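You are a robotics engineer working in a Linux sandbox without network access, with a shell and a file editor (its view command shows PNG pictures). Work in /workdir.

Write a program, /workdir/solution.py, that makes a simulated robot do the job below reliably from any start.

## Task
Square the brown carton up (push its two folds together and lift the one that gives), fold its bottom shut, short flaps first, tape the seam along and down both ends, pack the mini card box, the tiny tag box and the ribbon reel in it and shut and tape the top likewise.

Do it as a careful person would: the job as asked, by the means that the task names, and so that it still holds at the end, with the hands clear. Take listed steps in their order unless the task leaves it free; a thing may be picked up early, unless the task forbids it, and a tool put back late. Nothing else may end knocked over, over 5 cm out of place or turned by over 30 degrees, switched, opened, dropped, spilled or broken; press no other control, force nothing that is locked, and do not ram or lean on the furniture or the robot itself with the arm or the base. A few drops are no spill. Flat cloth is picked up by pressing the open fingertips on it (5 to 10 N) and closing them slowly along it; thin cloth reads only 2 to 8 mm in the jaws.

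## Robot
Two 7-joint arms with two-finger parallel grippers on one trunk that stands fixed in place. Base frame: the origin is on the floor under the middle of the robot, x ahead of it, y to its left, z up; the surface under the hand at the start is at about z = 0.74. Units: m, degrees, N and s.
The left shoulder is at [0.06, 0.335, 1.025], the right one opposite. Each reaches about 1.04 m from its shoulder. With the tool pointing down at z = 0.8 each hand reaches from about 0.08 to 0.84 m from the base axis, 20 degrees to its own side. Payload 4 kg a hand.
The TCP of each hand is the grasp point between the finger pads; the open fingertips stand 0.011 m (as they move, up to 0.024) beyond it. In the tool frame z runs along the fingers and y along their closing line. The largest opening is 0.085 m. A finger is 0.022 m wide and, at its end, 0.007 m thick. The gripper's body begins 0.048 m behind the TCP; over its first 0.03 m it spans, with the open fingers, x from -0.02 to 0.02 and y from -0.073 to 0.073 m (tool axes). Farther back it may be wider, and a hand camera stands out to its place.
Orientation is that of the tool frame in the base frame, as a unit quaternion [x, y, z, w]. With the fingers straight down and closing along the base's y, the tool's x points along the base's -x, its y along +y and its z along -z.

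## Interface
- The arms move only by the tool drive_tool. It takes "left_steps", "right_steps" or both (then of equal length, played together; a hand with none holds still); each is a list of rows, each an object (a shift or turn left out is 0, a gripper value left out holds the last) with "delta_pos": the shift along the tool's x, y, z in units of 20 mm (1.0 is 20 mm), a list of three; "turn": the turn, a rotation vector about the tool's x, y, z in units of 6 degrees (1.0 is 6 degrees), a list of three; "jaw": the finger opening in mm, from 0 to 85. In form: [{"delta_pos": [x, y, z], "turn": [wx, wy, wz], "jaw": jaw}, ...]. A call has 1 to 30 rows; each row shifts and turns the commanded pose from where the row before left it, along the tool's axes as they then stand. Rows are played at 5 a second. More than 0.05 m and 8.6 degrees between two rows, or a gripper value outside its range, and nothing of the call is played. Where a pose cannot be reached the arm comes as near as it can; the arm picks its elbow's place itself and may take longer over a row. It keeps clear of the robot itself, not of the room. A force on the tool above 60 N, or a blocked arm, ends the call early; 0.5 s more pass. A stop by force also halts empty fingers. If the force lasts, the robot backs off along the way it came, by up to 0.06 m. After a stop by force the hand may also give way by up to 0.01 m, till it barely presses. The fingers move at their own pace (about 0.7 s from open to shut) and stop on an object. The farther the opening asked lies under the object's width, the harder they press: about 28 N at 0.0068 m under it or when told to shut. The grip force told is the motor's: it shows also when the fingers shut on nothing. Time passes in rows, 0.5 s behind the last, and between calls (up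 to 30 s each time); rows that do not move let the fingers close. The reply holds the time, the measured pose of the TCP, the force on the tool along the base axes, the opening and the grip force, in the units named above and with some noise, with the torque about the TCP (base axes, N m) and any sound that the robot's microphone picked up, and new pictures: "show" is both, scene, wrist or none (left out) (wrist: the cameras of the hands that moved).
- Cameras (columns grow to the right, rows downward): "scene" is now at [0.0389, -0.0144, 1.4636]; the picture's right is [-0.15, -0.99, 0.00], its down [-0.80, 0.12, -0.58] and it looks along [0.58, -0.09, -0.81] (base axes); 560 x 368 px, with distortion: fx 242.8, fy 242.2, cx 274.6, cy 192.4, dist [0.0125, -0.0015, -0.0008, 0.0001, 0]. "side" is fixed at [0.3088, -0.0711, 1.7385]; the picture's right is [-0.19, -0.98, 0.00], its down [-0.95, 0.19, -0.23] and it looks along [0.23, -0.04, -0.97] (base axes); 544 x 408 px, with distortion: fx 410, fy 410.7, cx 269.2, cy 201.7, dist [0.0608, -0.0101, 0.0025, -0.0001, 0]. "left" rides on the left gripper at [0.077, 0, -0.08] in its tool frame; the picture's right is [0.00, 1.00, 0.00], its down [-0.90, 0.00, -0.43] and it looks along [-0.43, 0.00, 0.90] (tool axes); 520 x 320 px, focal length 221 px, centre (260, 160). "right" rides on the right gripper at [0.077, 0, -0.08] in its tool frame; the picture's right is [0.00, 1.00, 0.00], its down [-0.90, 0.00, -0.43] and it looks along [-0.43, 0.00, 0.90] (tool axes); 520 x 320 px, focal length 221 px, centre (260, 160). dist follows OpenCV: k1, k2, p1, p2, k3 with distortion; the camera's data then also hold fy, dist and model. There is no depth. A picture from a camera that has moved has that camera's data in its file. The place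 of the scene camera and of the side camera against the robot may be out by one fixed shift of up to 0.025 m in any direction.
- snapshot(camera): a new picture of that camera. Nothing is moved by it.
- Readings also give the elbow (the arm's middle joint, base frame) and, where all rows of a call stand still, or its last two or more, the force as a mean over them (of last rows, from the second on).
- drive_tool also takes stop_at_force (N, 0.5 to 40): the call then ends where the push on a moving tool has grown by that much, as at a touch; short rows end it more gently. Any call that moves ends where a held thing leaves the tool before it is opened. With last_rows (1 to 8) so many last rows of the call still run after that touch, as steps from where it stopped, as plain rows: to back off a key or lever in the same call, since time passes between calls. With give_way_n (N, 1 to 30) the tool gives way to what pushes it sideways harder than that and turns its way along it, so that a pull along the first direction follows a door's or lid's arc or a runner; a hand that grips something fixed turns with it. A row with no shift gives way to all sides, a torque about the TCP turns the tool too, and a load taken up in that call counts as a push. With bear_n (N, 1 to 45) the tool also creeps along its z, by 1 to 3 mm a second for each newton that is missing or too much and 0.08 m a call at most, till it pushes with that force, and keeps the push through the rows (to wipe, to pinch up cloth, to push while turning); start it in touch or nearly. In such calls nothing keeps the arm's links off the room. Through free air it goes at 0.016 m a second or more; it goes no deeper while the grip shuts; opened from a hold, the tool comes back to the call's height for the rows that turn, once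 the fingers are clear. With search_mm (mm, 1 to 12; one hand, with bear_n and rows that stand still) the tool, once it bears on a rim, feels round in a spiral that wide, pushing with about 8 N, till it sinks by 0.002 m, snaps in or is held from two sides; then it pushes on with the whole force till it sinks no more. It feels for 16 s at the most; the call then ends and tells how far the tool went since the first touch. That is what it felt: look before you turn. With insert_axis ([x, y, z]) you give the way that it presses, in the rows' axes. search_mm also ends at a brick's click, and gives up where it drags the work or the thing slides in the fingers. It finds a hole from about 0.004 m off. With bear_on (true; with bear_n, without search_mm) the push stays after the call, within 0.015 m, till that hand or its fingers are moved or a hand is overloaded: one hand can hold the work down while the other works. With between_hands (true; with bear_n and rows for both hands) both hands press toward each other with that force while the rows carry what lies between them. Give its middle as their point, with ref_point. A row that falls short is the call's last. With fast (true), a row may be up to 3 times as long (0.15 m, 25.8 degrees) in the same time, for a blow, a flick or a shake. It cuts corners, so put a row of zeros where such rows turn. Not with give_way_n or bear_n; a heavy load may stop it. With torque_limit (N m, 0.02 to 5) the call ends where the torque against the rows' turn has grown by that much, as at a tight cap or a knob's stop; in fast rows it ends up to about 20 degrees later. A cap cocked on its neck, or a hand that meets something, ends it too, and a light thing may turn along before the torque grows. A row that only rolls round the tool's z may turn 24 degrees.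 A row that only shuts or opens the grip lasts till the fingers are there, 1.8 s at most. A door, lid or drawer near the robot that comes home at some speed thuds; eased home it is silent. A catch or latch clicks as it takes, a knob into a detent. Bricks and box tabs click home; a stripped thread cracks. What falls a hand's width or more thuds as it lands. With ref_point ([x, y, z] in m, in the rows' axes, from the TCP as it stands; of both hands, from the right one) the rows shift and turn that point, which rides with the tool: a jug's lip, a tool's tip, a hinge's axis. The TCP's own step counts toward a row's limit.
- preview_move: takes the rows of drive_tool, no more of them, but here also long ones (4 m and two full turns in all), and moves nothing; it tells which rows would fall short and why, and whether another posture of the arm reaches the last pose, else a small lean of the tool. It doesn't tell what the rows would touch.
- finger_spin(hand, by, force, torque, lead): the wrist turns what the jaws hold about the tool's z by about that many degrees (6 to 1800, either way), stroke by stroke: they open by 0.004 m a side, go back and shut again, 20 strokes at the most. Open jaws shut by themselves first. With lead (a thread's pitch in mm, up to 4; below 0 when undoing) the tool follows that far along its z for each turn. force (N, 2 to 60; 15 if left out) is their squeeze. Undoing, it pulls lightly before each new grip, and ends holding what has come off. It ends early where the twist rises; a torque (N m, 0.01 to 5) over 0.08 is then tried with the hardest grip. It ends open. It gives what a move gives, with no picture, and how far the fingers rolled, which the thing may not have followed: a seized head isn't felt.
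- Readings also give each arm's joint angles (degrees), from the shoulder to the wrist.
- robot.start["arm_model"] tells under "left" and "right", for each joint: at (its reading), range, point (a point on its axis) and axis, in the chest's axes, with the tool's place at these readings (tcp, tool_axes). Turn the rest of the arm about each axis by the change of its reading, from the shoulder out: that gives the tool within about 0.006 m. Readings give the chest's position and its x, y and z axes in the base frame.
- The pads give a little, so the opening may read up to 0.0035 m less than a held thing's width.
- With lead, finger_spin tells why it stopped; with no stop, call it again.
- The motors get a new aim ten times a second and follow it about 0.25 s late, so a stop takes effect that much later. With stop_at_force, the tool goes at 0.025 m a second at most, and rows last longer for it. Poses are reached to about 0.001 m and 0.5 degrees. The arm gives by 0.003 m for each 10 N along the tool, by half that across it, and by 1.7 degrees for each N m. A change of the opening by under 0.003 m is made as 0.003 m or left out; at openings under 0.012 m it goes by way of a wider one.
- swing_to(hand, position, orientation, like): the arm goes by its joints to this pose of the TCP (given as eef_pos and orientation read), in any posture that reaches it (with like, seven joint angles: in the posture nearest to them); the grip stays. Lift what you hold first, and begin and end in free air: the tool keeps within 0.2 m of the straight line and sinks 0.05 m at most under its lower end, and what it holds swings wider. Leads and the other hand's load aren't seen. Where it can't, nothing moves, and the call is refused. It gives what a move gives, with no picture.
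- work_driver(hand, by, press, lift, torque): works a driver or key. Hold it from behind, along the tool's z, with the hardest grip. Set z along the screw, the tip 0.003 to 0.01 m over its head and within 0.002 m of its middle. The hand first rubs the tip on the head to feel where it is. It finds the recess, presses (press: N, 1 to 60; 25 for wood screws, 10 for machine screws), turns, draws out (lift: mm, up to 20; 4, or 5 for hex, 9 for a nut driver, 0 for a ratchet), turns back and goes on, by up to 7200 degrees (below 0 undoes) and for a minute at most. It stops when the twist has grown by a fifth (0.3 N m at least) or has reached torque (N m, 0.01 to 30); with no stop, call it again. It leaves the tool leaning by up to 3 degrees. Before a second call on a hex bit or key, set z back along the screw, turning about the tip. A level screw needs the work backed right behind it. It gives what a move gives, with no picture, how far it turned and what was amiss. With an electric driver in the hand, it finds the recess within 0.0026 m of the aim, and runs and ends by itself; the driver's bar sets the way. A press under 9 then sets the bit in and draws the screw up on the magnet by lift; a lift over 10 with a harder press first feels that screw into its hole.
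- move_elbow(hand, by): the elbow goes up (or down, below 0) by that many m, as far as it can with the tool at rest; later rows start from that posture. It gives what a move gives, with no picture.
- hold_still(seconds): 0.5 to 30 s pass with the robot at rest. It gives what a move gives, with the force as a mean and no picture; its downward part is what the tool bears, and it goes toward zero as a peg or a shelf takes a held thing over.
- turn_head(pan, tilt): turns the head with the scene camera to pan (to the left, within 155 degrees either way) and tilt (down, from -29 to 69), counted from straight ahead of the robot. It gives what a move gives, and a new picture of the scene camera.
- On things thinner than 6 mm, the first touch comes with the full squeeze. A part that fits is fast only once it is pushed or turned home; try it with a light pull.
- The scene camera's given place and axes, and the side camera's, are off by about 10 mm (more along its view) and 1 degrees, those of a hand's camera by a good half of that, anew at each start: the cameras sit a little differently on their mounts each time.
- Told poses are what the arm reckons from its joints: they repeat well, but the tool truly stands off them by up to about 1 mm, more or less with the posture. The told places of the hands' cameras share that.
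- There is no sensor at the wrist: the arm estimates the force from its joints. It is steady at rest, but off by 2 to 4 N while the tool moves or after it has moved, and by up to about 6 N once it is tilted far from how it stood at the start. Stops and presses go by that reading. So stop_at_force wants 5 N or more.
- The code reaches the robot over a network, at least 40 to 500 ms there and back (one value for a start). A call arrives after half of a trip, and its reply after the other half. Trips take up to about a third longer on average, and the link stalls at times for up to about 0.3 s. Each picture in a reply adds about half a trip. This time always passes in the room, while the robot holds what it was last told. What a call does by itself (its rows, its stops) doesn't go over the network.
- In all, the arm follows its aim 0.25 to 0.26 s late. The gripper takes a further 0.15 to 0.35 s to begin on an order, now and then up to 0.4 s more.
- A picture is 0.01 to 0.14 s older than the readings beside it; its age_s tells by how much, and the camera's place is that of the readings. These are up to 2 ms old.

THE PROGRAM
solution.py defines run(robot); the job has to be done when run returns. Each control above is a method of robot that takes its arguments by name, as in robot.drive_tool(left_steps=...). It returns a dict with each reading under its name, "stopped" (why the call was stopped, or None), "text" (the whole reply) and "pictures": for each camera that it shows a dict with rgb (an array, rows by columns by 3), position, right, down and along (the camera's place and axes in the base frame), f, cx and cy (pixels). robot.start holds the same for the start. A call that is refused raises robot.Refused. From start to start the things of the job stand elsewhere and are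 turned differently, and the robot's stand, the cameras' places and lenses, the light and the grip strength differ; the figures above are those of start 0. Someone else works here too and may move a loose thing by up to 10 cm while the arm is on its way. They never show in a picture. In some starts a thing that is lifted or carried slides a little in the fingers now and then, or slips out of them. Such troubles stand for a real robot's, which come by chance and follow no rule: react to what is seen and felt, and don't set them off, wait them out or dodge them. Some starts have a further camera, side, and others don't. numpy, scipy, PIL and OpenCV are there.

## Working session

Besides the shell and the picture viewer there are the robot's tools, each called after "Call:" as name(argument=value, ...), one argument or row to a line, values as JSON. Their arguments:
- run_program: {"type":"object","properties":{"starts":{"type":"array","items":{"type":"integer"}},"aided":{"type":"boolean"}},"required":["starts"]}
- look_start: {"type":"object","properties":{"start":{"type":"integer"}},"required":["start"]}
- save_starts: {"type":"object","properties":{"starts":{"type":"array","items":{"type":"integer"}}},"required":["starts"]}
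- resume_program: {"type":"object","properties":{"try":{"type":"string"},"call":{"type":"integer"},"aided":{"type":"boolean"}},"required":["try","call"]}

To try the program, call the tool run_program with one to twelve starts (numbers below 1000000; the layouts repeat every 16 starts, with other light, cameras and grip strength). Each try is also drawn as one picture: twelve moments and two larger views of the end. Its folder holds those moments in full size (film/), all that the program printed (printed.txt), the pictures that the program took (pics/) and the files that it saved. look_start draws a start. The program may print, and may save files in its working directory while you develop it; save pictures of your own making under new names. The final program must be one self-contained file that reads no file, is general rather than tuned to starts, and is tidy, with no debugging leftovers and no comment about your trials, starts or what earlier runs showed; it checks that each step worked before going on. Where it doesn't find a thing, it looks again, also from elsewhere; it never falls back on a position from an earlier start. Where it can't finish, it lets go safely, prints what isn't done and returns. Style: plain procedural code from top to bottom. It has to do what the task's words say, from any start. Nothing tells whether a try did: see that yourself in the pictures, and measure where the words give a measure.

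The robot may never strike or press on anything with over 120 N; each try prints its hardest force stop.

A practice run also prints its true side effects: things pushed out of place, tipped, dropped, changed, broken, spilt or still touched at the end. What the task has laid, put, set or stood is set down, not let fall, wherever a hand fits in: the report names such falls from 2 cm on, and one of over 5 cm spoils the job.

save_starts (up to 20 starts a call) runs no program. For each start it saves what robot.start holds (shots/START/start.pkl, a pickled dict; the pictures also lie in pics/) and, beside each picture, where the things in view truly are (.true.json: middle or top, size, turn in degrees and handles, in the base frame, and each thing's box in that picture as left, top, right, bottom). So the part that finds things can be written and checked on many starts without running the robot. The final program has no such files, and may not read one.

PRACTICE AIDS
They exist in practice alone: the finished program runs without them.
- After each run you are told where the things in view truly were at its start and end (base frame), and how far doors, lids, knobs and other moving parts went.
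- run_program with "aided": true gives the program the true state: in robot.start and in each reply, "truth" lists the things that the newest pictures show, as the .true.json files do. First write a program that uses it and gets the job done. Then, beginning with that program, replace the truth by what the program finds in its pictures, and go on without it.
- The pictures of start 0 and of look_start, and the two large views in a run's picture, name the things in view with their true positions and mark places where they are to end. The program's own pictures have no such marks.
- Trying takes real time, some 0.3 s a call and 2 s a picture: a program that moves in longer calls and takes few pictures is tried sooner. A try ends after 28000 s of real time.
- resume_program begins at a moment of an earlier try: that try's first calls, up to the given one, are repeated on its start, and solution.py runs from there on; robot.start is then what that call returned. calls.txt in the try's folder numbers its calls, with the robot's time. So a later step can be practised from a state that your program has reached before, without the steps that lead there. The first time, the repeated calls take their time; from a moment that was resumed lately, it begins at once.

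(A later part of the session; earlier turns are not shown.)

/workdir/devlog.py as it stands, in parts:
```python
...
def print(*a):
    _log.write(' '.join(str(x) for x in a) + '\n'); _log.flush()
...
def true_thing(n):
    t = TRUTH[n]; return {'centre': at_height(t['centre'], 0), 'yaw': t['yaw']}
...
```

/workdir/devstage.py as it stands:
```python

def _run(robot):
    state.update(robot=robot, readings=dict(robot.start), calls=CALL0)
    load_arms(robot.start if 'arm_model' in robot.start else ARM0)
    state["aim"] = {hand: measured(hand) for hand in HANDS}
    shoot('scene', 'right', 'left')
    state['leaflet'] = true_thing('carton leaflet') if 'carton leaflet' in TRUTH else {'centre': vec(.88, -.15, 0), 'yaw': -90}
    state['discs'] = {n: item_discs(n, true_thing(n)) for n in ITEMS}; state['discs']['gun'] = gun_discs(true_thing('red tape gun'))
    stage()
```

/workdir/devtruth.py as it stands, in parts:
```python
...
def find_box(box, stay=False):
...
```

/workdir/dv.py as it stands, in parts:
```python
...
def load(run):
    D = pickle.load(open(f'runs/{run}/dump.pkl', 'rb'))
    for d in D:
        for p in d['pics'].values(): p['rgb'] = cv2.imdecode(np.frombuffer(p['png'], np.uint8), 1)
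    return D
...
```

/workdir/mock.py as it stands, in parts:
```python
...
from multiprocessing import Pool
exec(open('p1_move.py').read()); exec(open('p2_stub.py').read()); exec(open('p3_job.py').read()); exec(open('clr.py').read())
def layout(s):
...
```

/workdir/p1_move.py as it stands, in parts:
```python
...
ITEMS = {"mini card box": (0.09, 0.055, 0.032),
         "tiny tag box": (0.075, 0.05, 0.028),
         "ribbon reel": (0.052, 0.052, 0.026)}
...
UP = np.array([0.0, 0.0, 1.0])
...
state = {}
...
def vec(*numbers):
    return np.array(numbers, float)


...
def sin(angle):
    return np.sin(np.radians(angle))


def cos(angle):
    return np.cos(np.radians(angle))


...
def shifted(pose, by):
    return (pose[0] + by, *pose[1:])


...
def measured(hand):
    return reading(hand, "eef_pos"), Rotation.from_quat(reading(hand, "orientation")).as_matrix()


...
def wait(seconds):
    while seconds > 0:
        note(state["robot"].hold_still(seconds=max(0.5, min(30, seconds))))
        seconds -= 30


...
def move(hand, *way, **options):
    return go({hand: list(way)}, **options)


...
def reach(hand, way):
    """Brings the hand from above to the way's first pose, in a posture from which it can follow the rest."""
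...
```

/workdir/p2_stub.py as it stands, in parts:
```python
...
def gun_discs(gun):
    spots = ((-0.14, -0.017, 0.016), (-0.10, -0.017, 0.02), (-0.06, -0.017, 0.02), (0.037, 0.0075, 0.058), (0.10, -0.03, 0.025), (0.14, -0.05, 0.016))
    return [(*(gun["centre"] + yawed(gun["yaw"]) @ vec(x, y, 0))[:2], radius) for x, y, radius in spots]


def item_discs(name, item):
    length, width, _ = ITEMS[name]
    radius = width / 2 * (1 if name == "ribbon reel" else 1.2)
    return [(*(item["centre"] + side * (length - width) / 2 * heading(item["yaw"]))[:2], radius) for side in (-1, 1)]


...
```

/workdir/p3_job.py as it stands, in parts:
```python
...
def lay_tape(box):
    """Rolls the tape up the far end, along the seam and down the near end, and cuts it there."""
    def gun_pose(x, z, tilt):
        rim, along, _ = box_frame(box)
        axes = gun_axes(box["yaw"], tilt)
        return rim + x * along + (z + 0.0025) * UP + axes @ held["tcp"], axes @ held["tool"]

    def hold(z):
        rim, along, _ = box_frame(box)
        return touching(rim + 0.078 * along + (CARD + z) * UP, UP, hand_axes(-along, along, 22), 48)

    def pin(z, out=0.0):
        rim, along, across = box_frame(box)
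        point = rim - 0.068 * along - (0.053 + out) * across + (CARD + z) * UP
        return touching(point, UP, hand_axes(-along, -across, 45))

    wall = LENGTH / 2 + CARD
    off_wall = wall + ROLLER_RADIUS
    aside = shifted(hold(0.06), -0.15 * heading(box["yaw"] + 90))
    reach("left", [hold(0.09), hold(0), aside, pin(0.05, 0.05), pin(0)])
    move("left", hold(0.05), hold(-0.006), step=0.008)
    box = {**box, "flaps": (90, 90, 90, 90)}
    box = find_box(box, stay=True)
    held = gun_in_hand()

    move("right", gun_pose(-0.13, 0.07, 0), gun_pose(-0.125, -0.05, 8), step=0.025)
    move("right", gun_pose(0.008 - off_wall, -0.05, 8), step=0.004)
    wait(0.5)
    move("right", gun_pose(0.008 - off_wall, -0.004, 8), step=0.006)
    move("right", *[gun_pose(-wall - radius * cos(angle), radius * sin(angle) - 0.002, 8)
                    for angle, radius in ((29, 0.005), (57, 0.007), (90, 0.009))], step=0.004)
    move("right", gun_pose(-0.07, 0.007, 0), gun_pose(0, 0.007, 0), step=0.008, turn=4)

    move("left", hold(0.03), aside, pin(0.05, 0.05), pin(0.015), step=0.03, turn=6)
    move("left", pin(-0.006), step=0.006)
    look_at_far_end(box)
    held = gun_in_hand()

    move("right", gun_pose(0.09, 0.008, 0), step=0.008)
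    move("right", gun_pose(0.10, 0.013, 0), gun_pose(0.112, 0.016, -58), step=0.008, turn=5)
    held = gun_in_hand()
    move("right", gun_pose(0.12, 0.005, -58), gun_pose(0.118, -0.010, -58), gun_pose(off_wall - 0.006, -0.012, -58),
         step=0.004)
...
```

View /workdir/tmp/v.png

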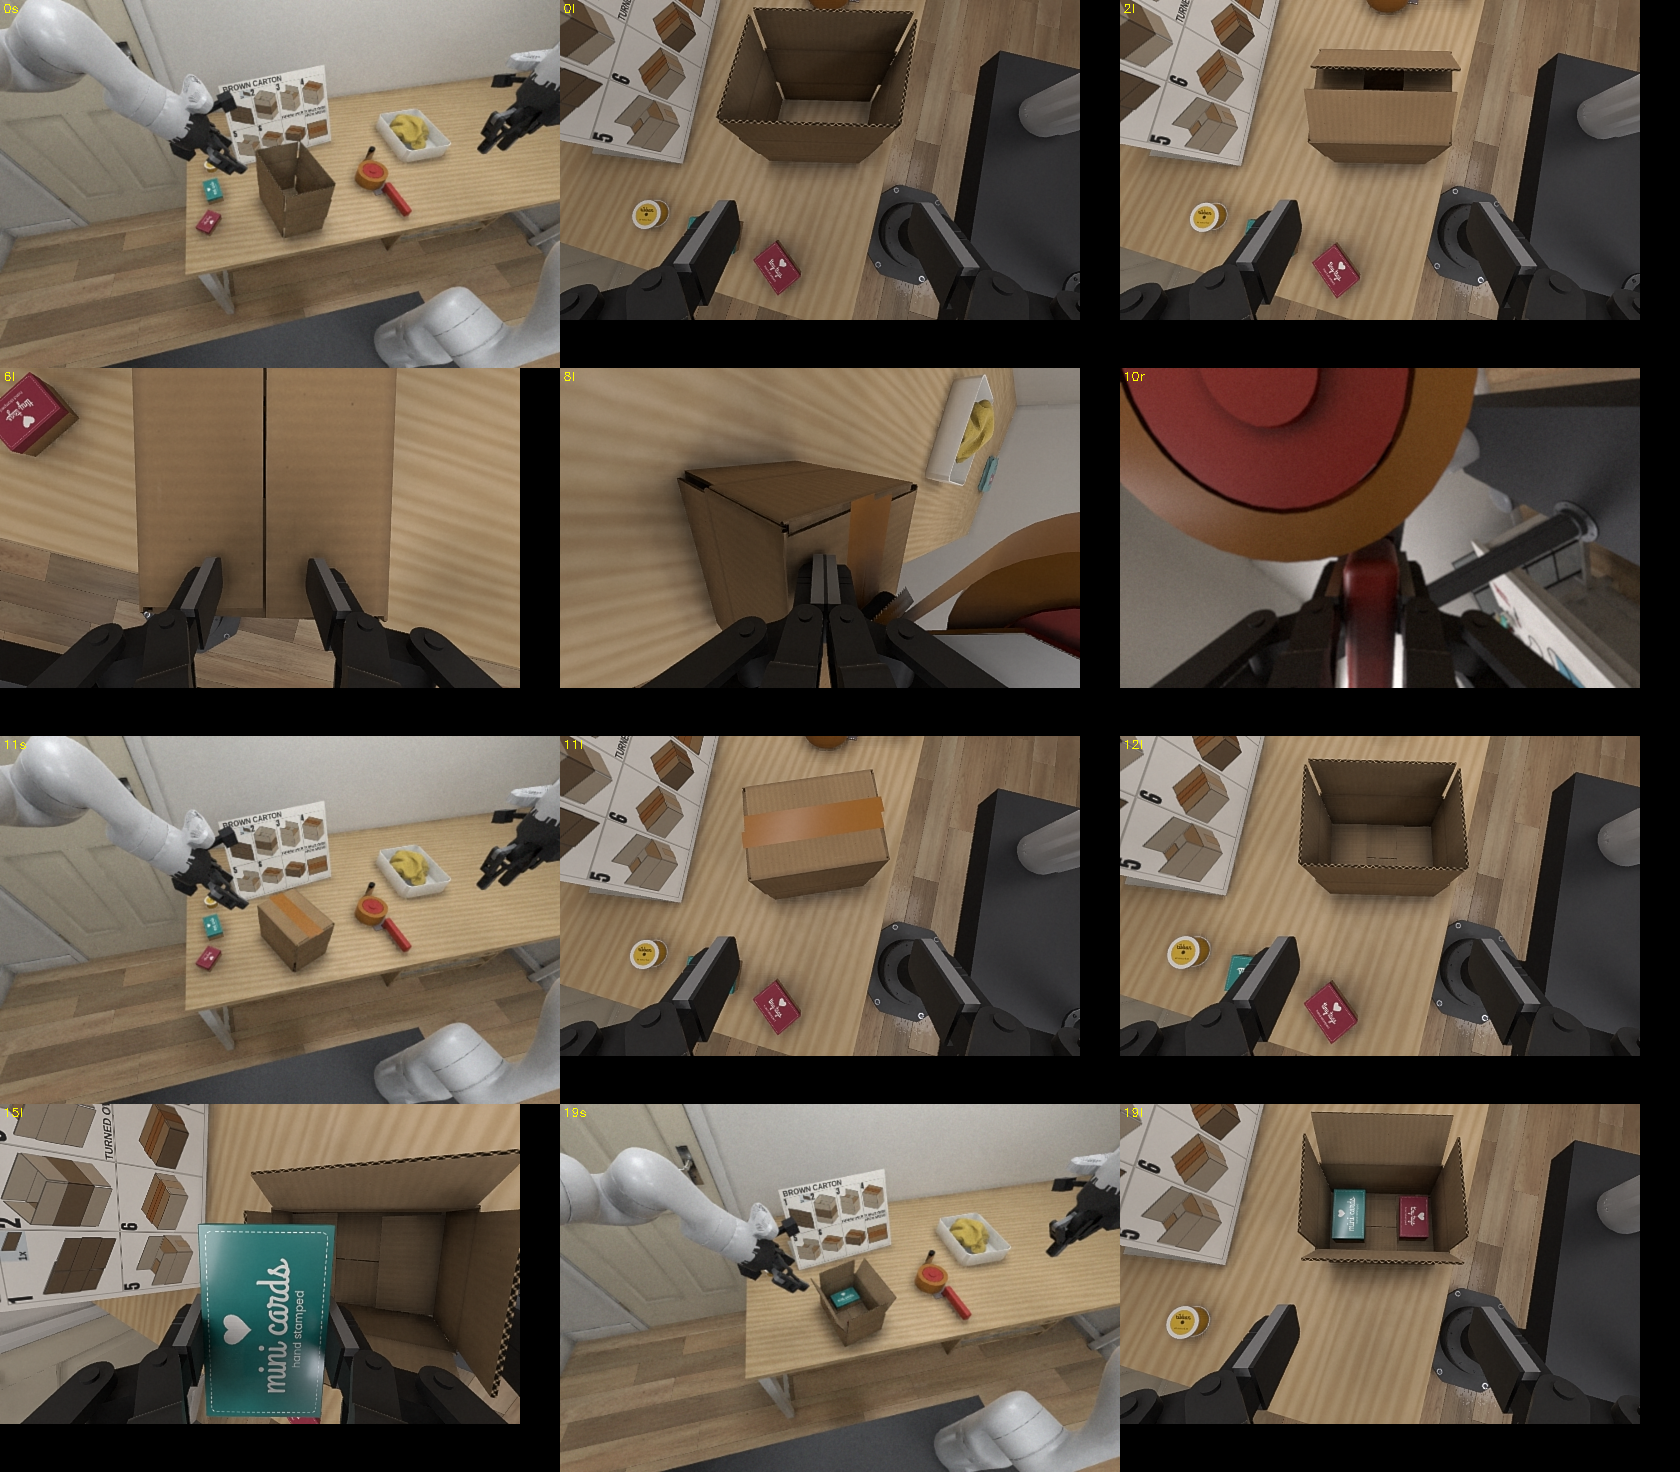

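```bash
cd /workdir; for r in 023 024 025 026 027; do echo == $r; grep -i -E "heard|sound|rip|snap|^>> " runs/${r}_start0/log.txt | cut -c1-170 | head -32; done; cat tape4.py | cut -c1-200
```

```text
== 023
>>   GUN roller [ 0.6838 -0.5562  0.769 ] tcp in gun [-0.006   0.1693  0.091 ] rot [-55.2  53.5 -78.7] res 566.8 gap 0.0
>> before wall FL [2, -1, 4] FR [0, 0, 0] [ 0.497 -0.209  0.854] y-83 r-90 t90 th87.8 
>>   GUN roller [ 0.683  -0.5591  0.7671] tcp in gun [-0.0919 -0.0585  0.1708] rot [-25.2 104.  126.4] res 1033.2 gap 0.0
>>      tq [0.08, 0.14, -0.08] [] 
>> on wall FL [2, 0, 4] FR [-2, 1, -1] [ 0.497 -0.209  0.854] y-83 r-90 t90 th87.8 
>>   GUN roller [ 0.683  -0.5591  0.7671] tcp in gun [-0.0918 -0.0359  0.1696] rot [-25.  103.9 126.5] res 1034.3 gap 0.0
>>      tq [0.07, -0.02, -0.04] [] 
>> up wall FL [2, 0, 4] FR [1, 0, -2] [ 0.497 -0.209  0.854] y-83 r-90 t90 th87.8 
>>   GUN roller [ 0.683  -0.5591  0.7671] tcp in gun [-0.0926 -0.0336  0.216 ] rot [-25.2 103.7 126.5] res 1035.4 gap 0.0
>>      tq [-0.08, 0.05, -0.51] [] 
>> corner FL [2, 0, 4] FR [0, 1, -1] [ 0.497 -0.209  0.854] y-83 r-90 t90 th87.8 
>>   GUN roller [ 0.683  -0.5591  0.7671] tcp in gun [-0.0919 -0.0289  0.2271] rot [-25.  103.8 126.3] res 1031.6 gap 0.0
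>>      tq [-0.07, -0.06, -0.29] [] 
>> top FL [2, 0, 5] FR [0, 1, -1] [ 0.497 -0.209  0.854] y-83 r-90 t90 th87.8 
>>   GUN roller [ 0.6831 -0.5587  0.7671] tcp in gun [-0.0972  0.1019  0.2841] rot [-22.5 118.2 111.1] res 801.7 gap 0.0
>>      tq [0.11, 0.08, -0.3] [] 
== 024
>>   GUN roller [ 0.4433 -0.3827  0.9548] tcp in gun [-0.0456 -0.0168  0.0014] rot [ 2.9 12.6  0. ] res 1.4 gap 0.022
>> before wall FL [0, -2, 11] FR [2, 3, -2] [ 0.485 -0.254  0.854] y2 r-90 t90 th87.1 bb=90 fb=90 lb=90 rb=92
>>   GUN roller [ 0.6116 -0.2529  0.8538] tcp in gun [-0.0459 -0.017   0.0011] rot [-0.2 12.2  0.1] res 0.9 gap 0.022
>>      tq [-0.28, -0.32, -0.19] [] 
>> on wall FL [-2, -2, 12] FR [6, 4, -4] [ 0.484 -0.254  0.854] y2 r-90 t90 th87.1 bb=90 fb=90 lb=90 rb=92
>>   GUN roller [ 0.5966 -0.2531  0.8512] tcp in gun [-0.0459 -0.0169  0.0013] rot [ 0.9 12.1  0.8] res 1.3 gap 0.022
>>      tq [0.16, -1.0, -0.23] [] 
>> up wall FL [-2, -2, 12] FR [5, 3, -5] [ 0.484 -0.254  0.854] y2 r-91 t90 th87.1 bb=90 fb=90 lb=90 rb=92
>>   GUN roller [ 0.5945 -0.2533  0.897 ] tcp in gun [-0.0461 -0.017   0.0015] rot [-0.5 12.3  0.7] res 3.0 gap 0.022
>>      tq [-0.02, -0.78, -0.16] [] 
>> corner FL [-2, -1, 12] FR [5, 4, -2] [ 0.485 -0.255  0.854] y2 r-90 t90 th87.2 bb=90 fb=90 lb=90 rb=92
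>>   GUN roller [ 0.5894 -0.2524  0.908 ] tcp in gun [-0.0468 -0.0169  0.0015] rot [ 0.2 12.3  0.9] res 2.8 gap 0.022
>>      tq [-0.1, -0.57, -0.03] [] 
>> top FL [-2, -1, 12] FR [2, 4, 4] [ 0.485 -0.255  0.854] y2 r-90 t90 th87.2 bb=90 fb=90 lb=91 rb=92
>>   GUN roller [ 0.4805 -0.2583  0.9128] tcp in gun [-0.0454 -0.0172  0.0018] rot [ 0.9 11.5 -1. ] res 1.6 gap 0.022
>>      tq [0.08, -0.13, -0.17] [] 
== 025
>>   GUN roller [ 0.4805 -0.2583  0.9128] tcp in gun [-0.0452 -0.017   0.0016] rot [ 0.9 11.5 -1. ] res 1.6 gap 0.022
>> left off FL [1, -3, 2] FR [3, 3, 4] [ 0.485 -0.255  0.854] y2 r-90 t90 th87.2 bb=90 fb=90 lb=91 rb=92
>>   GUN roller [ 0.4804 -0.2581  0.9128] tcp in gun [-0.0452 -0.017   0.0017] rot [ 1.  11.5 -0.9] res 1.6 gap 0.022
>>      tq [0.03, -0.04, 0.08] [] 
>> look FL [1, -2, 3] FR [3, 3, 4] [ 0.485 -0.255  0.854] y2 r-90 t90 th87.2 bb=90 fb=90 lb=91 rb=92
>>   GUN roller [ 0.4804 -0.2582  0.9128] tcp in gun [-0.0452 -0.0169  0.0017] rot [ 1.  11.5 -0.9] res 1.6 gap 0.022
>>      tq [0.03, -0.09, -0.09] [] 
>> lifted FL [0, -2, 4] FR [3, 4, -3] [ 0.485 -0.255  0.854] y2 r-90 t90 th87.2 bb=90 fb=90 lb=91 rb=92
>>   GUN roller [ 0.4794 -0.2574  0.9335] tcp in gun [-0.045  -0.0172  0.0014] rot [-0.5 11.7 -0.1] res 1.0 gap 0.022
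>>      tq [-0.06, -0.33, -0.1] [] 
== 026
>>   GUN roller [ 0.4805 -0.2583  0.9128] tcp in gun [-0.0452 -0.017   0.0016] rot [ 0.9 11.5 -1. ] res 1.6 gap 0.022
>> on FL [2, 0, 4] FR [3, 4, 1] [ 0.485 -0.255  0.854] y2 r-90 t90 th87.2 bb=90 fb=90 lb=91 rb=92
>>   GUN roller [ 0.42   -0.2677  0.9143] tcp in gun [-0.0427 -0.0172  0.0025] rot [0.3 8.1 2.1] res 0.8 gap 0.0224
>>      tq [-0.01, -0.56, -0.13] [] 
>> pinned FL [0, 0, 18] FR [2, 3, 3] [ 0.485 -0.255  0.854] y2 r-90 t90 th87.2 bb=90 fb=90 lb=91 rb=92
>>   GUN roller [ 0.4189 -0.2706  0.9129] tcp in gun [-0.0431 -0.017   0.0017] rot [-0.5  7.7  1.4] res 2.1 gap 0.0224
>>      tq [-0.12, -0.66, -0.13] [] 
>> corner FL [0, -1, 18] FR [1, 4, 6] [ 0.485 -0.255  0.854] y2 r-90 t90 th87.2 bb=90 fb=90 lb=91 rb=92
>>   GUN roller [ 0.3926 -0.2674  0.9136] tcp in gun [-0.0426 -0.0175  0.002 ] rot [-0.7  8.5  3.2] res 1.4 gap 0.0228
>>      tq [0.06, -1.36, 0.05] [] 
>> down FL [0, -1, 18] FR [2, 5, 7] [ 0.485 -0.255  0.854] y2 r-90 t90 th87.2 bb=90 fb=90 lb=91 rb=92
>>   GUN roller [ 0.4239 -0.2698  0.9124] tcp in gun [-0.04   -0.0171  0.0012] rot [-1.4  6.  24.5] res 38.9 gap 0.034
>>      tq [-0.17, -1.68, 0.13] [] 
>> tilt -45 FL [0, -2, 18] FR [2, 4, 10] [ 0.485 -0.255  0.854] y2 r-90 t90 th87.2 bb=90 fb=90 lb=91 rb=92
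>>   GUN roller [ 0.4405 -0.2688  0.9128] tcp in gun [-0.0391 -0.0175  0.0012] rot [-1.   6.1 26.5] res 43.3 gap 0.0351
>>      tq [-0.2, -2.25, -0.08] [] 
>> tilt -40 FL [0, -2, 18] FR [-1, 4, 12] [ 0.485 -0.255  0.854] y2 r-90 t90 th87.2 bb=90 fb=90 lb=91 rb=92
>>   GUN roller [ 0.4501 -0.2688  0.9134] tcp in gun [-0.0399 -0.0176  0.001 ] rot [-1.   6.1 28.1] res 51.6 gap 0.036
>>      tq [-0.26, -2.37, -0.3] [] 
>> tilt -35 FL [0, -2, 18] FR [1, 4, 15] [ 0.485 -0.255  0.854] y2 r-90 t90 th87.2 bb=90 fb=90 lb=91 rb=92
>>   GUN roller [ 0.457  -0.2688  0.9138] tcp in gun [-0.0395 -0.0175  0.0009] rot [-0.6  6.2 28.7] res 50.8 gap 0.0364
>>      tq [0.13, -2.87, 0.03] [] 
>> tilt -28 FL [0, 0, 18] FR [1, 1, 20] [ 0.485 -0.255  0.854] y2 r-90 t90 th87.2 bb=90 fb=90 lb=91 rb=93
>>   GUN roller [ 0.4717 -0.2623  0.9134] tcp in gun [-0.0408 -0.0177  0.0002] rot [-0.9  8.5 31.1] res 60.2 gap 0.0388
>>      tq [-0.16, -3.51, -0.29] [] 
>> tilt -20 FL [0, 0, 18] FR [-2, 2, 29] [ 0.485 -0.255  0.853] y2 r-91 t90 th87.2 bb=90 fb=90 lb=91 rb=94
>>   GUN roller [ 0.4877 -0.254   0.9134] tcp in gun [-0.0424 -0.0175 -0.0007] rot [-0.5 10.3 33.7] res 71.5 gap 0.0412
>>      tq [0.21, -4.53, -0.49] [] 
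>> off FL [0, 0, 18] FR [4, 4, 23] [ 0.485 -0.255  0.854] y2 r-90 t90 th87.2 bb=90 fb=90 lb=91 rb=95
>>   GUN roller [ 0.4708 -0.2552  0.9115] tcp in gun [-0.0437 -0.0169 -0.0014] rot [-0.9 10.8 34.7] res 75.2 gap 0.0428
>>      tq [0.42, -4.63, -0.49] [] 
>> off FL [0, -1, 18] FR [4, 4, 4] [ 0.485 -0.255  0.854] y2 r-90 t90 th87.2 bb=90 fb=90 lb=92 rb=95
== 027
>>   GUN roller [ 0.4805 -0.2583  0.9128] tcp in gun [-0.0452 -0.017   0.0016] rot [ 0.9 11.5 -1. ] res 1.6 gap 0.022
>>   GUN roller [ 0.4806 -0.2587  0.9127] tcp in gun [-0.0452 -0.0173  0.0019] rot [ 0.7 11.7 -0.8] res 1.7 gap 0.022
>> pinned roller [ 5.3  4.5 11.3] true [ 4.4  3.8 11.2] F [1.3, 3.3, 4.5] tq [-0.27, -0.14, -0.19] FL [2.0, 1.8, 26.1] gap 0.022 
>>   GUN roller [ 0.3973 -0.2616  0.913 ] tcp in gun [-0.0445 -0.0169  0.0015] rot [-0.9 10.5 -0.4] res 0.5 gap 0.022
>> end of top roller [89.  -0.6 10.9] true [87.8  3.7 11.4] F [4.4, 4.3, 10.8] tq [-0.01, -0.1, -0.05] FL [2.2, 1.1, 25.7] gap 0.022 
>>   GUN roller [ 0.3973 -0.2616  0.913 ] tcp in gun [-0.0445 -0.0169  0.0015] rot [-0.9 10.5 -0.4] res 0.5 gap 0.022
>>   GUN roller [ 0.3718 -0.2602  0.9103] tcp in gun [-0.0449 -0.0174  0.0016] rot [ 0.8 10.3 -1.8] res 3.2 gap 0.0224
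>> turned roller [111.1   2.   11.6] true [113.2   1.5   8.8] F [2.8, 4.0, -4.5] tq [0.12, -0.08, -0.12] FL [2.4, 0.9, 25.9] gap 0.0224 
>>   GUN roller [ 0.3718 -0.2602  0.9103] tcp in gun [-0.0449 -0.0174  0.0016] rot [ 0.8 10.3 -1.8] res 3.2 gap 0.0224
>>   GUN roller [ 0.3687 -0.2592  0.8874] tcp in gun [-0.0445 -0.0175  0.0017] rot [ 1.  10.4 -1.4] res 2.7 gap 0.0224
>> beyond roller [117.    1.1 -15.7] true [116.3   0.3 -14.1] F [1.9, 4.3, -2.8] tq [-0.17, -0.05, -0.2] FL [2.2, 1.0, 25.7] gap 0.0224 
>>   GUN roller [ 0.3743 -0.2573  0.88  ] tcp in gun [-0.0442 -0.017   0.002 ] rot [ 1.  10.2 -2.3] res 1.1 gap 0.0228
>> on wall roller [108.7  -1.  -20.6] true [110.6  -1.3 -21.6] F [-3.8, 3.6, -4.6] tq [-0.02, 0.41, -0.33] FL [2.4, 0.8, 25.7] gap 0.0228 
>>   GUN roller [ 0.3742 -0.2583  0.8331] tcp in gun [-0.0446 -0.0169  0.0013] rot [ 0.8 10.3 -2.8] res 2.0 gap 0.0228
>> down roller [108.   -0.7 -65.9] true [110.8  -0.3 -68.4] F [-3.2, 4.9, -2.9] tq [-0.19, 0.57, -0.17] FL [2.5, 0.7, 25.7] gap 0.0228 
>>   GUN roller [ 0.3732 -0.2596  0.8332] tcp in gun [-0.0451 -0.0172  0.0014] rot [ 0.6 10.3 -3.7] res 2.3 gap 0.0232
>> tilt -48 roller [106.7   0.7 -64.4] true [111.7   0.9 -68.4] F [-1.0, 4.9, -5.1] tq [-0.08, 0.26, -0.36] FL [2.5, 0.5, 25.6] gap 0.0232 
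>>   GUN roller [ 0.3705 -0.26    0.8365] tcp in gun [-0.0445 -0.0172  0.0015] rot [ 1.3 10.2 -3.5] res 1.9 gap 0.0232
>> tilt -40 roller [109.5   1.2 -62.8] true [114.5   1.2 -65.1] F [-4.6, 2.1, 0.5] tq [-0.49, 0.13, -0.39] FL [2.6, 0.8, 25.6] gap 0.0232 
>>   GUN roller [ 0.3661 -0.2614  0.8384] tcp in gun [-0.0449 -0.0167  0.0015] rot [ 0.3  9.7 -2.9] res 1.7 gap 0.0232
>> tilt -32 roller [114.8   0.1 -61.5] true [119.    2.5 -63.1] F [-6.9, 1.5, 2.1] tq [-0.41, 0.26, -0.43] FL [3.4, 0.1, 24.3] gap 0.0232 
>>   GUN roller [ 0.3511 -0.2613  0.8428] tcp in gun [-0.0435 -0.0164  0.0014] rot [ 0.9  8.4 -5.4] res 2.6 gap 0.0239
>> tilt -22 roller [121.2  -4.3 -57.8] true [133.9   1.9 -58.7] F [-10.7, 4.1, 11.3] tq [-0.37, 0.37, -0.09] FL [4.1, -0.9, 23.5] gap 0.0239 
>>   GUN roller [ 0.3315 -0.2661  0.8548] tcp in gun [-0.0415 -0.0172  0.0012] rot [  1.5   6.  -10.4] res 8.1 gap 0.0265
>> tilt -10 roller [125.7  -7.4 -52.6] true [153.7   6.  -46.8] F [-11.1, 6.3, 23.4] tq [-0.17, 0.44, -0.3] FL [4.7, -2.3, 23.1] gap 0.0265 
>>   GUN roller [ 0.3357 -0.2704  0.8464] tcp in gun [-0.04   -0.0171  0.0016] rot [ 0.2  5.4 -3.9] res 2.5 gap 0.0237
>> off roller [142.   -5.5 -60.6] true [149.7  10.4 -55.2] F [-10.2, 5.4, 17.9] tq [-0.03, 0.31, -0.05] FL [4.9, -2.3, 23.5] gap 0.0237 
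>>   GUN roller [ 0.332  -0.2743  0.8374] tcp in gun [-0.0401 -0.0173  0.0014] rot [ 0.5  6.5 -0.2] res 3.3 gap 0.022
>> off roller [157.7   1.9 -69.4] true [153.5  14.2 -64.2] F [2.4, 4.5, -3.9] tq [-0.08, -0.03, -0.03] FL [3.8, -0.1, 24.5] gap 0.022 

def tape_test4():
    c, X, Y, T = rim(); top = c + 0.0025 * Z
    def G(x, z, phi): return gun_pose(top + x * X + z * Z, T, phi)
    def fix(): S['gp'], S['gR'] = gun_true()
    def say(s):
        r = S['r']; p, R = pose('right'); q = p - R @ S['gR'].T @ S['gp'] - top
        gp, gR = gun_true(); t = p - R @ gR.T @ gp - top
        print('>>', s, 'roller', np.round([q @ X * 1e3, q @ Y * 1e3, q[2] * 1e3], 1), 'true', np.round([t @ X * 1e3, t @ Y * 1e3, t[2] * 1e3], 1), 'F', r['right_force'], 'tq', r['right_ft_torque'], 'F
    fix()
    p, R = S['cmd']['left']
    go(left=[(p + 0.03 * Z, R), (p + 0.06 * Z - 0.15 * Y, R)])
    R2 = hand_R(X, -Y, 50)
    def pin(z): return touch(top + 0.055 * X - 0.058 * Y + z * Z, Z, R2, 0)
    reach('left', [(pin(0.05)[0] - 0.05 * Y, R2, 0), pin(0)])
    go(left=[pin(0.02), pin(-0.007)], step=0.008, show='both'); say('pinned')
    f1 = -58
    go(right=[G(0.09, 0.009, 0)], step=0.008, turn=4, show='both'); snap('left'); say('end of top'); fix()
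    go(right=[G(0.10, 0.013, 0), G(0.112, 0.016, f1)], step=0.008, turn=5, show='scene'); snap('left'); say('turned'); fix()
    go(right=[G(0.12, 0.005, f1), G(0.118, -0.012, f1)], step=0.005, show='scene'); snap('left'); say('beyond')
    go(right=[G(0.1105 - 0.006, -0.014, f1)], step=0.004, show='scene'); snap('left'); say('on wall')
    go(right=[G(0.1105 - 0.006, -0.060, f1)], step=0.006, show='scene'); snap('left'); say('down')
    for phi in (-48, -40, -32, -22, -10):
        b = gun_axes(T, phi) @ BLADE
        go(right=[G(0.0985 - 0.005 + max(0.012, -b @ X), -0.060, phi)], step=0.006, turn=3, show='scene'); snap('left'); say('tilt %d' % phi)
    go(right=[G(0.135, -0.065, -10)], step=0.006, show='scene'); snap('left'); say('off')
    go(right=[G(0.16, -0.065, -10)], step=0.006, show='scene'); snap('left'); say('off')
def run(robot):
    init(robot); snap('scene'); snap('side'); snap('right'); snap('left')
    tape_test4()
```

```bash
cd /workdir
python3 - <<'E'
s=open('p3_job.py').read()
s=s.replace('''    move("right", gun_pose(-0.13, 0.07, 0), gun_pose(-0.125, -0.05, 8), step=0.025)
    move("right", gun_pose(0.008 - off_wall, -0.05, 8), step=0.004)
    wait(0.5)
    move("right", gun_pose(0.008 - off_wall, -0.004, 8), step=0.006)
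    move("right", *[gun_pose(-wall - radius * cos(angle), radius * sin(angle) - 0.002, 8)
''','''    move("right", gun_pose(-0.13, 0.07, 0), gun_pose(-0.125, -0.055, PHI), step=0.025)
    move("right", gun_pose(PRESS - off_wall, -0.055, PHI), step=0.004)
    wait(0.5)
    move("right", gun_pose(PRESS - off_wall, -0.008, PHI), step=0.006)
    move("right", *[gun_pose(-wall - radius * cos(angle), radius * sin(angle) - 0.002, PHI)
''').replace('''move("left", pin(-0.006), step=0.006)''','''move("left", pin(-0.016), step=0.006)''')
s=s.replace('''    reach("left", [hold(0.09), hold(0), aside, pin(0.05, 0.05), pin(0)])
    move("left", hold(0.05), hold(-0.006), step=0.008)
''','''    if not HELD:
        reach("left", [hold(0.09), hold(0), aside, pin(0.05, 0.05), pin(0)])
        move("left", hold(0.05), step=0.008)
    move("left", hold(-0.012), step=0.008)
''')
open('p3_job.py','w').write(s)
E
cat > st.py <<'E'
CALL0 = 150; PHI = 8; PRESS = 0.014; HELD = True
def stage():
    state['aim']['left'] = shifted(measured('left'), -.005 * UP)
    box = {'stand': 'inverted', 'centre': vec(.497, -.179, 0), 'yaw': 194, 'angle': 88, 'flaps': (90,) * 4}
    box = lay_tape(box); find_box(box)
E
sed -i "s/^    state\['discs'\] = {n: item_discs(n, true_thing(n)) for n in ITEMS}; state\['discs'\]\['gun'\].*/    dev_discs()/" devstage.py devtruth.py
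cat >> devlog.py <<'E'
def dev_discs():
    state['discs'] = {n: item_discs(n, true_thing(n)) for n in ITEMS if n in TRUTH}
    if 'red tape gun' in TRUTH: state['discs']['gun'] = gun_discs(true_thing('red tape gun'))
E
cat > lg.sh <<'E'
#!/bin/bash
# lg.sh N regex [run]: tail of a run's log, shortened
d=${3:+/workdir/runs/$3/}; d=${d:-$(ls -d /workdir/runs/*/ | tail -1)}
grep -E "${2:->>|Trouble|Error}" ${d}log.txt | tail -${1:-20} | sed -E 's/stage\.//; s/\.reach:[0-9]*/>/; s/ q \[.*//; s/  +/ /g; s/\[ /[/g; s/>> TEXT //' | cut -c1-170
E
./mk.sh p1_move.py p2_stub.py p3_job.py devlog.py devtruth.py devarm.py devstage.py st.py
```

```text
(no output)
```

Call:
resume_program(
  try="033_start0",
  call=150,
  aided=true,
)

```text
start 0: the program ran to its end; ended at 539 s after 35 calls; force stops 0; side effects: tape gun is still touched; picture: runs/034_start0/film.png
truly, at the start (base frame, m): brown carton middle [0.481, -0.077, 0.742], turned -83.0 degrees; mini card box middle [0.633, 0.079, 0.756], turned 9.0 degrees; brown carton inside top [0.442, -0.082, 0.811], turned -83.0 degrees; tiny tag box middle [0.503, 0.1, 0.754], turned 144.0 degrees; ribbon reel middle [0.764, 0.078, 0.753], turned -167.0 degrees; brown carton back top flap middle [0.576, -0.202, 0.75], turned to 0.0 degrees (shut 90.0, open 0.0); brown carton back wall middle [0.497, -0.211, 0.75], turned to 178.0 degrees (shut 90.0, open 0.0); brown carton back bottom flap middle [0.417, -0.221, 0.75], turned to 0.0 degrees (shut 90.0, open 0.0); red tape gun middle [0.538, -0.52, 0.769], turned 5.0 degrees; brown carton front top flap middle [0.56, -0.068, 0.742], turned to 0.0 degrees (shut 90.0, open 0.0); brown carton left top flap middle [0.553, -0.041, 0.748], turned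 to 0.0 degrees (shut 90.0, open 0.0); brown carton left wall middle [0.478, -0.05, 0.748], turned to 2.0 degrees (shut 90.0, open 0.0); brown carton front bottom flap middle [0.401, -0.087, 0.742], turned to 0.0 degrees (shut 90.0, open 0.0); carton leaflet middle [0.878, -0.221, 0.873], turned -81.0 degrees; brown carton left bottom flap middle [0.402, -0.059, 0.748], turned to 0.0 degrees (shut 90.0, open 0.0)
truly, at the end (base frame, m): brown carton middle [0.525, -0.251, 0.854], turned 20.0 degrees; mini card box middle [0.633, 0.079, 0.756], turned 9.0 degrees; brown carton inside top [0.502, -0.186, 0.894], turned 20.0 degrees; tiny tag box middle [0.503, 0.1, 0.754], turned 144.0 degrees; ribbon reel middle [0.764, 0.078, 0.753], turned -167.0 degrees; red tape gun middle [0.439, -0.415, 1.076], turned 75.0 degrees; brown carton back bottom flap middle [0.495, -0.151, 0.899], turned to 90.4 degrees (shut 90.0, open 0.0); brown carton back wall middle [0.484, -0.118, 0.854], turned to 92.3 degrees (shut 90.0, open 0.0); brown carton right bottom flap middle [0.563, -0.163, 0.895], turned to 91.9 degrees (shut 90.0, open 0.0); brown carton left bottom flap middle [0.446, -0.207, 0.895], turned to 90.4 degrees (shut 90.0, open 0.0); brown carton front bottom flap middle [0.514, -0.218, 0.899], turned to 90.3 degrees (shut 90.0, open 0.0); brown carton right wall middle [0.596, -0.152, 0.854], turned to 87.7 degrees (shut 90.0, open 0.0); brown carton left wall middle [0.413, -0.217, 0.854], turned to 87.7 degrees (shut 90.0, open 0.0); brown carton back top flap middle [0.484, -0.119, 0.774], turned to 1.3 degrees (shut 90.0, open 0.0); brown carton right top flap middle [0.596, -0.152, 0.778], turned to 0.0 degrees (shut 90.0, open 0.0); brown carton left top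 flap middle [0.413, -0.217, 0.778], turned to -0.0 degrees (shut 90.0, open 0.0)
truly, parts that move: brown carton back top flap turns from 90 (shut) to 0 (open) degrees: 0 at the start, -2.5 to 1.6 on the way, 1.3 at the end; brown carton back wall turns from 90 (shut) to 0 (open) degrees: 178 at the start, 91.5 to 178 on the way, 92.3 at the end; brown carton back bottom flap turns from 90 (shut) to 0 (open) degrees: 0 at the start, -1.5 to 90.4 on the way, 90.4 at the end; brown carton front top flap turns from 90 (shut) to 0 (open) degrees: 0 at the start, -0.8 to 3.7 on the way, 0.6 at the end; brown carton left top flap turns from 90 (shut) to 0 (open) degrees: 0 at the start, 0 to 0 on the way, -0 at the end; brown carton left wall turns from 90 (shut) to 0 (open) degrees: 2 at the start, 2 to 88.5 on the way, 87.7 at the end; brown carton front bottom flap turns from 90 (shut) to 0 (open) degrees: 0 at the start, -1.5 to 90.4 on the way, 90.3 at the end; brown carton left bottom flap turns from 90 (shut) to 0 (open) degrees: 0 at the start, 0 to 143.1 on the way, 90.4 at the end
```

```bash
cd /workdir; ./lg.sh 50 "lay_tape|>>|Trouble"; python3 dv.py $(ls runs | tail -1)
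```

```text
 #154 t480 lay_tape:737 l [0.423 -0.199 0.924] e [0 -2 10] 0.4 F [-2 0 19] T [0.2 0.2 0.1] g50.4
>> #156 t480 box inverted [0.497 -0.18 ] z0.854 y194 a87.7 d [-0. -1.] 0 bb=90 fb=90 lb=90 rb=92
>> #157 held [-0.0452 -0.0167 0.0012] rot [0.5 9.6 0.1] roller [0.39 -0.384 0.936]
 #158 t485 lay_tape:742 r [0.676 -0.136 1.025] e [0 0 -2] 0.3 F [3 5 -3] T [-0.4 -0.1 0. ] g22.0
 #159 t487 lay_tape:743 r [0.65 -0.143 1.026] e [2 1 -1] 1.8 F [8 5 -4] T [0.1 -1. -0.1] g22.4
 #161 t490 lay_tape:745 r [0.65 -0.144 1.072] e [1 0 -2] 1.5 F [7 3 -5] T [0. -0.9 -0.2] g22.8
heard: rip
 #162 t492 lay_tape:746 r [0.651 -0.143 1.088] e [0 0 -1] 0.6 F [7 4 -2] T [0.2 -0.4 0.2] g22.4
heard: rip
 #163 t496 lay_tape:748 r [0.53 -0.172 1.101] e [-1 1 5] 1.7 F [4 4 11] T [0.2 -1. 0.1] g34.0
 #165 t502 lay_tape:750 l [0.548 -0.1 0.937] e [0 1 -1] 0.2 F [2 0 4] T [0.2 0.3 -0.2] g0.0
 #166 t503 lay_tape:751 l [0.547 -0.103 0.921] e [0 -2 13] 1.2 F [-1 2 25] T [0.2 0.5 -0.2] g0.0
heard: rip
>> #168 held [-0.0492 -0.0169 0.0001] rot [0.5 8.6 -1.6] roller [0.495 -0.184 0.913]
 #169 t506 lay_tape:755 r [0.441 -0.193 1.105] e [-1 1 4] 1.7 F [3 5 3] T [-0.2 -0.3 0. ] g22.0
heard: rip, rip
 #170 t512 lay_tape:756 r [0.25 -0.242 1.044] e [2 1 -3] 1.6 F [3 3 -3] T [-0.3 -0.2 -0.1] g22.0
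>> #171 held [-0.0429 -0.0172 0.0007] rot [0.3 4.9 0.1] roller [0.394 -0.216 0.927]
 #172 t516 lay_tape:758 r [0.26 -0.238 1.013] e [-1 2 -3] 0.9 F [-2 2 -3] T [-0.4 0.3 0. ] g22.4
heard: rip
 #173 t518 lay_tape:760 r [0.263 -0.238 0.96 ] e [2 1 -4] 0.9 F [-3 2 -3] T [-0.4 0.4 -0.1] g22.8
 #174 t520 lay_tape:763 r [0.286 -0.232 0.984] e [3 2 -2] 1.2 F [1 2 -3] T [-0.4 0.3 -0.1] g22.8
 #175 t521 lay_tape:763 r [0.304 -0.228 0.999] e [0 1 -1] 1.3 F [-3 2 -2] T [-0.2 0.3 -0. ] g22.8
heard: snap
 #176 t522 lay_tape:763 r [0.319 -0.223 1.012] e [-2 2 1] 1.2 F [-8 -1 2] T [-0.2 0.5 0. ] g22.8
 #178 t526 lay_tape:765 r [0.28 -0.234 1.008] e [2 1 -3] 1.8 F [3 3 -3] T [-0.2 -0.2 0.1] g22.4
 #179 t529 lay_tape:766 r [0.421 -0.42 1.119] e [1 1 -1] 1.7 F [2 4 -3] T [-0.3 -0.2 -0.2] g22.0
 #180 t531 lay_tape:767 l [0.523 -0.003 1.022] e [0 0 -1] 0.2 F [2 -2 2] T [0.2 0.2 -0.2] g0.0
>> #185 t539 box inverted [0.504 -0.185] z0.854 y200 a87.7 d [7. -5.] 6 bb=90 fb=90 lb=90 rb=92
>> END real 101 s card [0.633, 0.079, 0.756] y9 t0 | tag [0.503, 0.1, 0.754] y144 t0 | reel [0.764, 0.078, 0.753] y-167 t0 | tape [0.439, -0.415, 1.076] y75 t96 bb=90 fb=
0:box#156sl 1:held#157r 2:far#167l 3:held#168r 4:held#171r 5:box#185sl
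```

```bash
cd /workdir; python3 dv.py 034_start0 2 2 2l@80,60,480,300 5s@200,100,400,260 5l@130,0,400,200 3r@60,60,460,320
```

```text
(no output)
```

View /workdir/tmp/v.png

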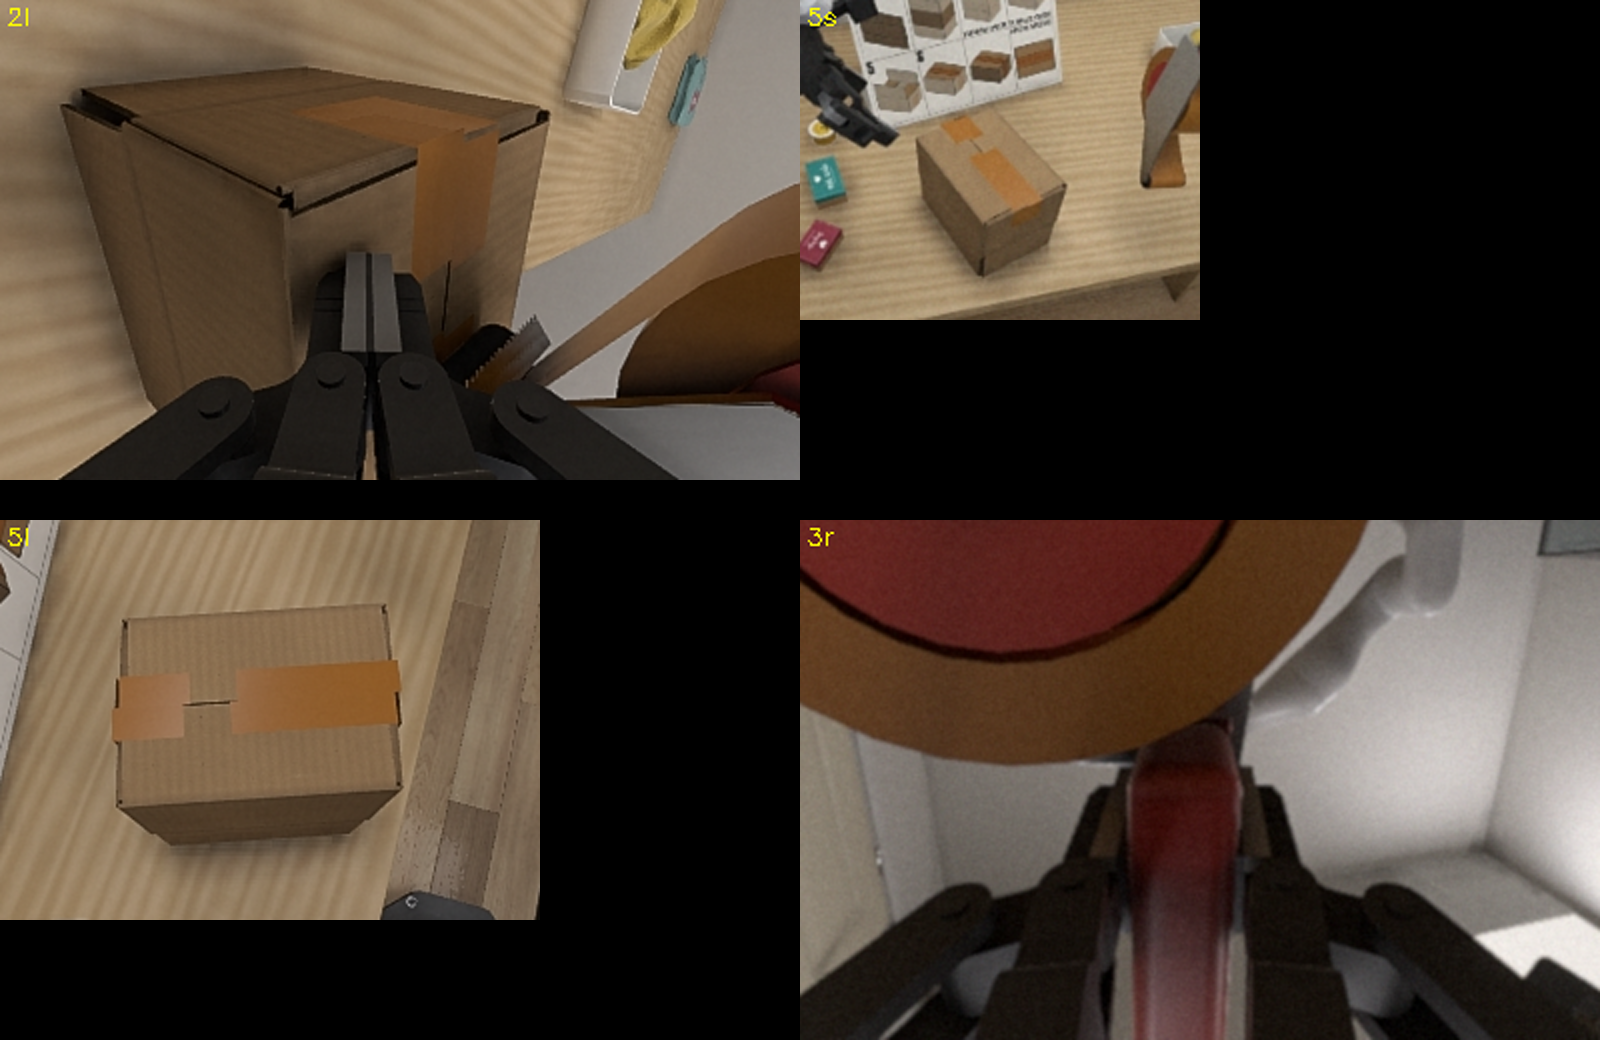

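```bash
cd /workdir; python3 - <<'E'
import dv
for r in ('033_start0','034_start0'):
  for d in dv.load(r):
    if d['call']>148 and d['call']<190: i=d['truth']['brown carton inside']; print(r,d['tag'],d['call'],i['top'],i['yaw'])
E
python3 dv.py 034_start0 1 5 5s@250,150,350,250; cp tmp/v.png tmp/v1.png
```

```text
033_start0 box 149 [0.493, -0.18, 0.894] 14.0
033_start0 held 150 [0.493, -0.18, 0.894] 14.0
033_start0 far 159 [0.493, -0.181, 0.894] 14.0
033_start0 held 160 [0.493, -0.181, 0.894] 14.0
033_start0 held 163 [0.51, -0.189, 0.894] 24.0
033_start0 box 185 [0.51, -0.19, 0.894] 25.0
034_start0 box 156 [0.494, -0.181, 0.894] 14.0
034_start0 held 157 [0.494, -0.181, 0.894] 14.0
034_start0 far 167 [0.494, -0.183, 0.893] 14.0
034_start0 held 168 [0.494, -0.183, 0.893] 14.0
034_start0 held 171 [0.495, -0.184, 0.894] 14.0
034_start0 box 185 [0.502, -0.186, 0.894] 20.0
```

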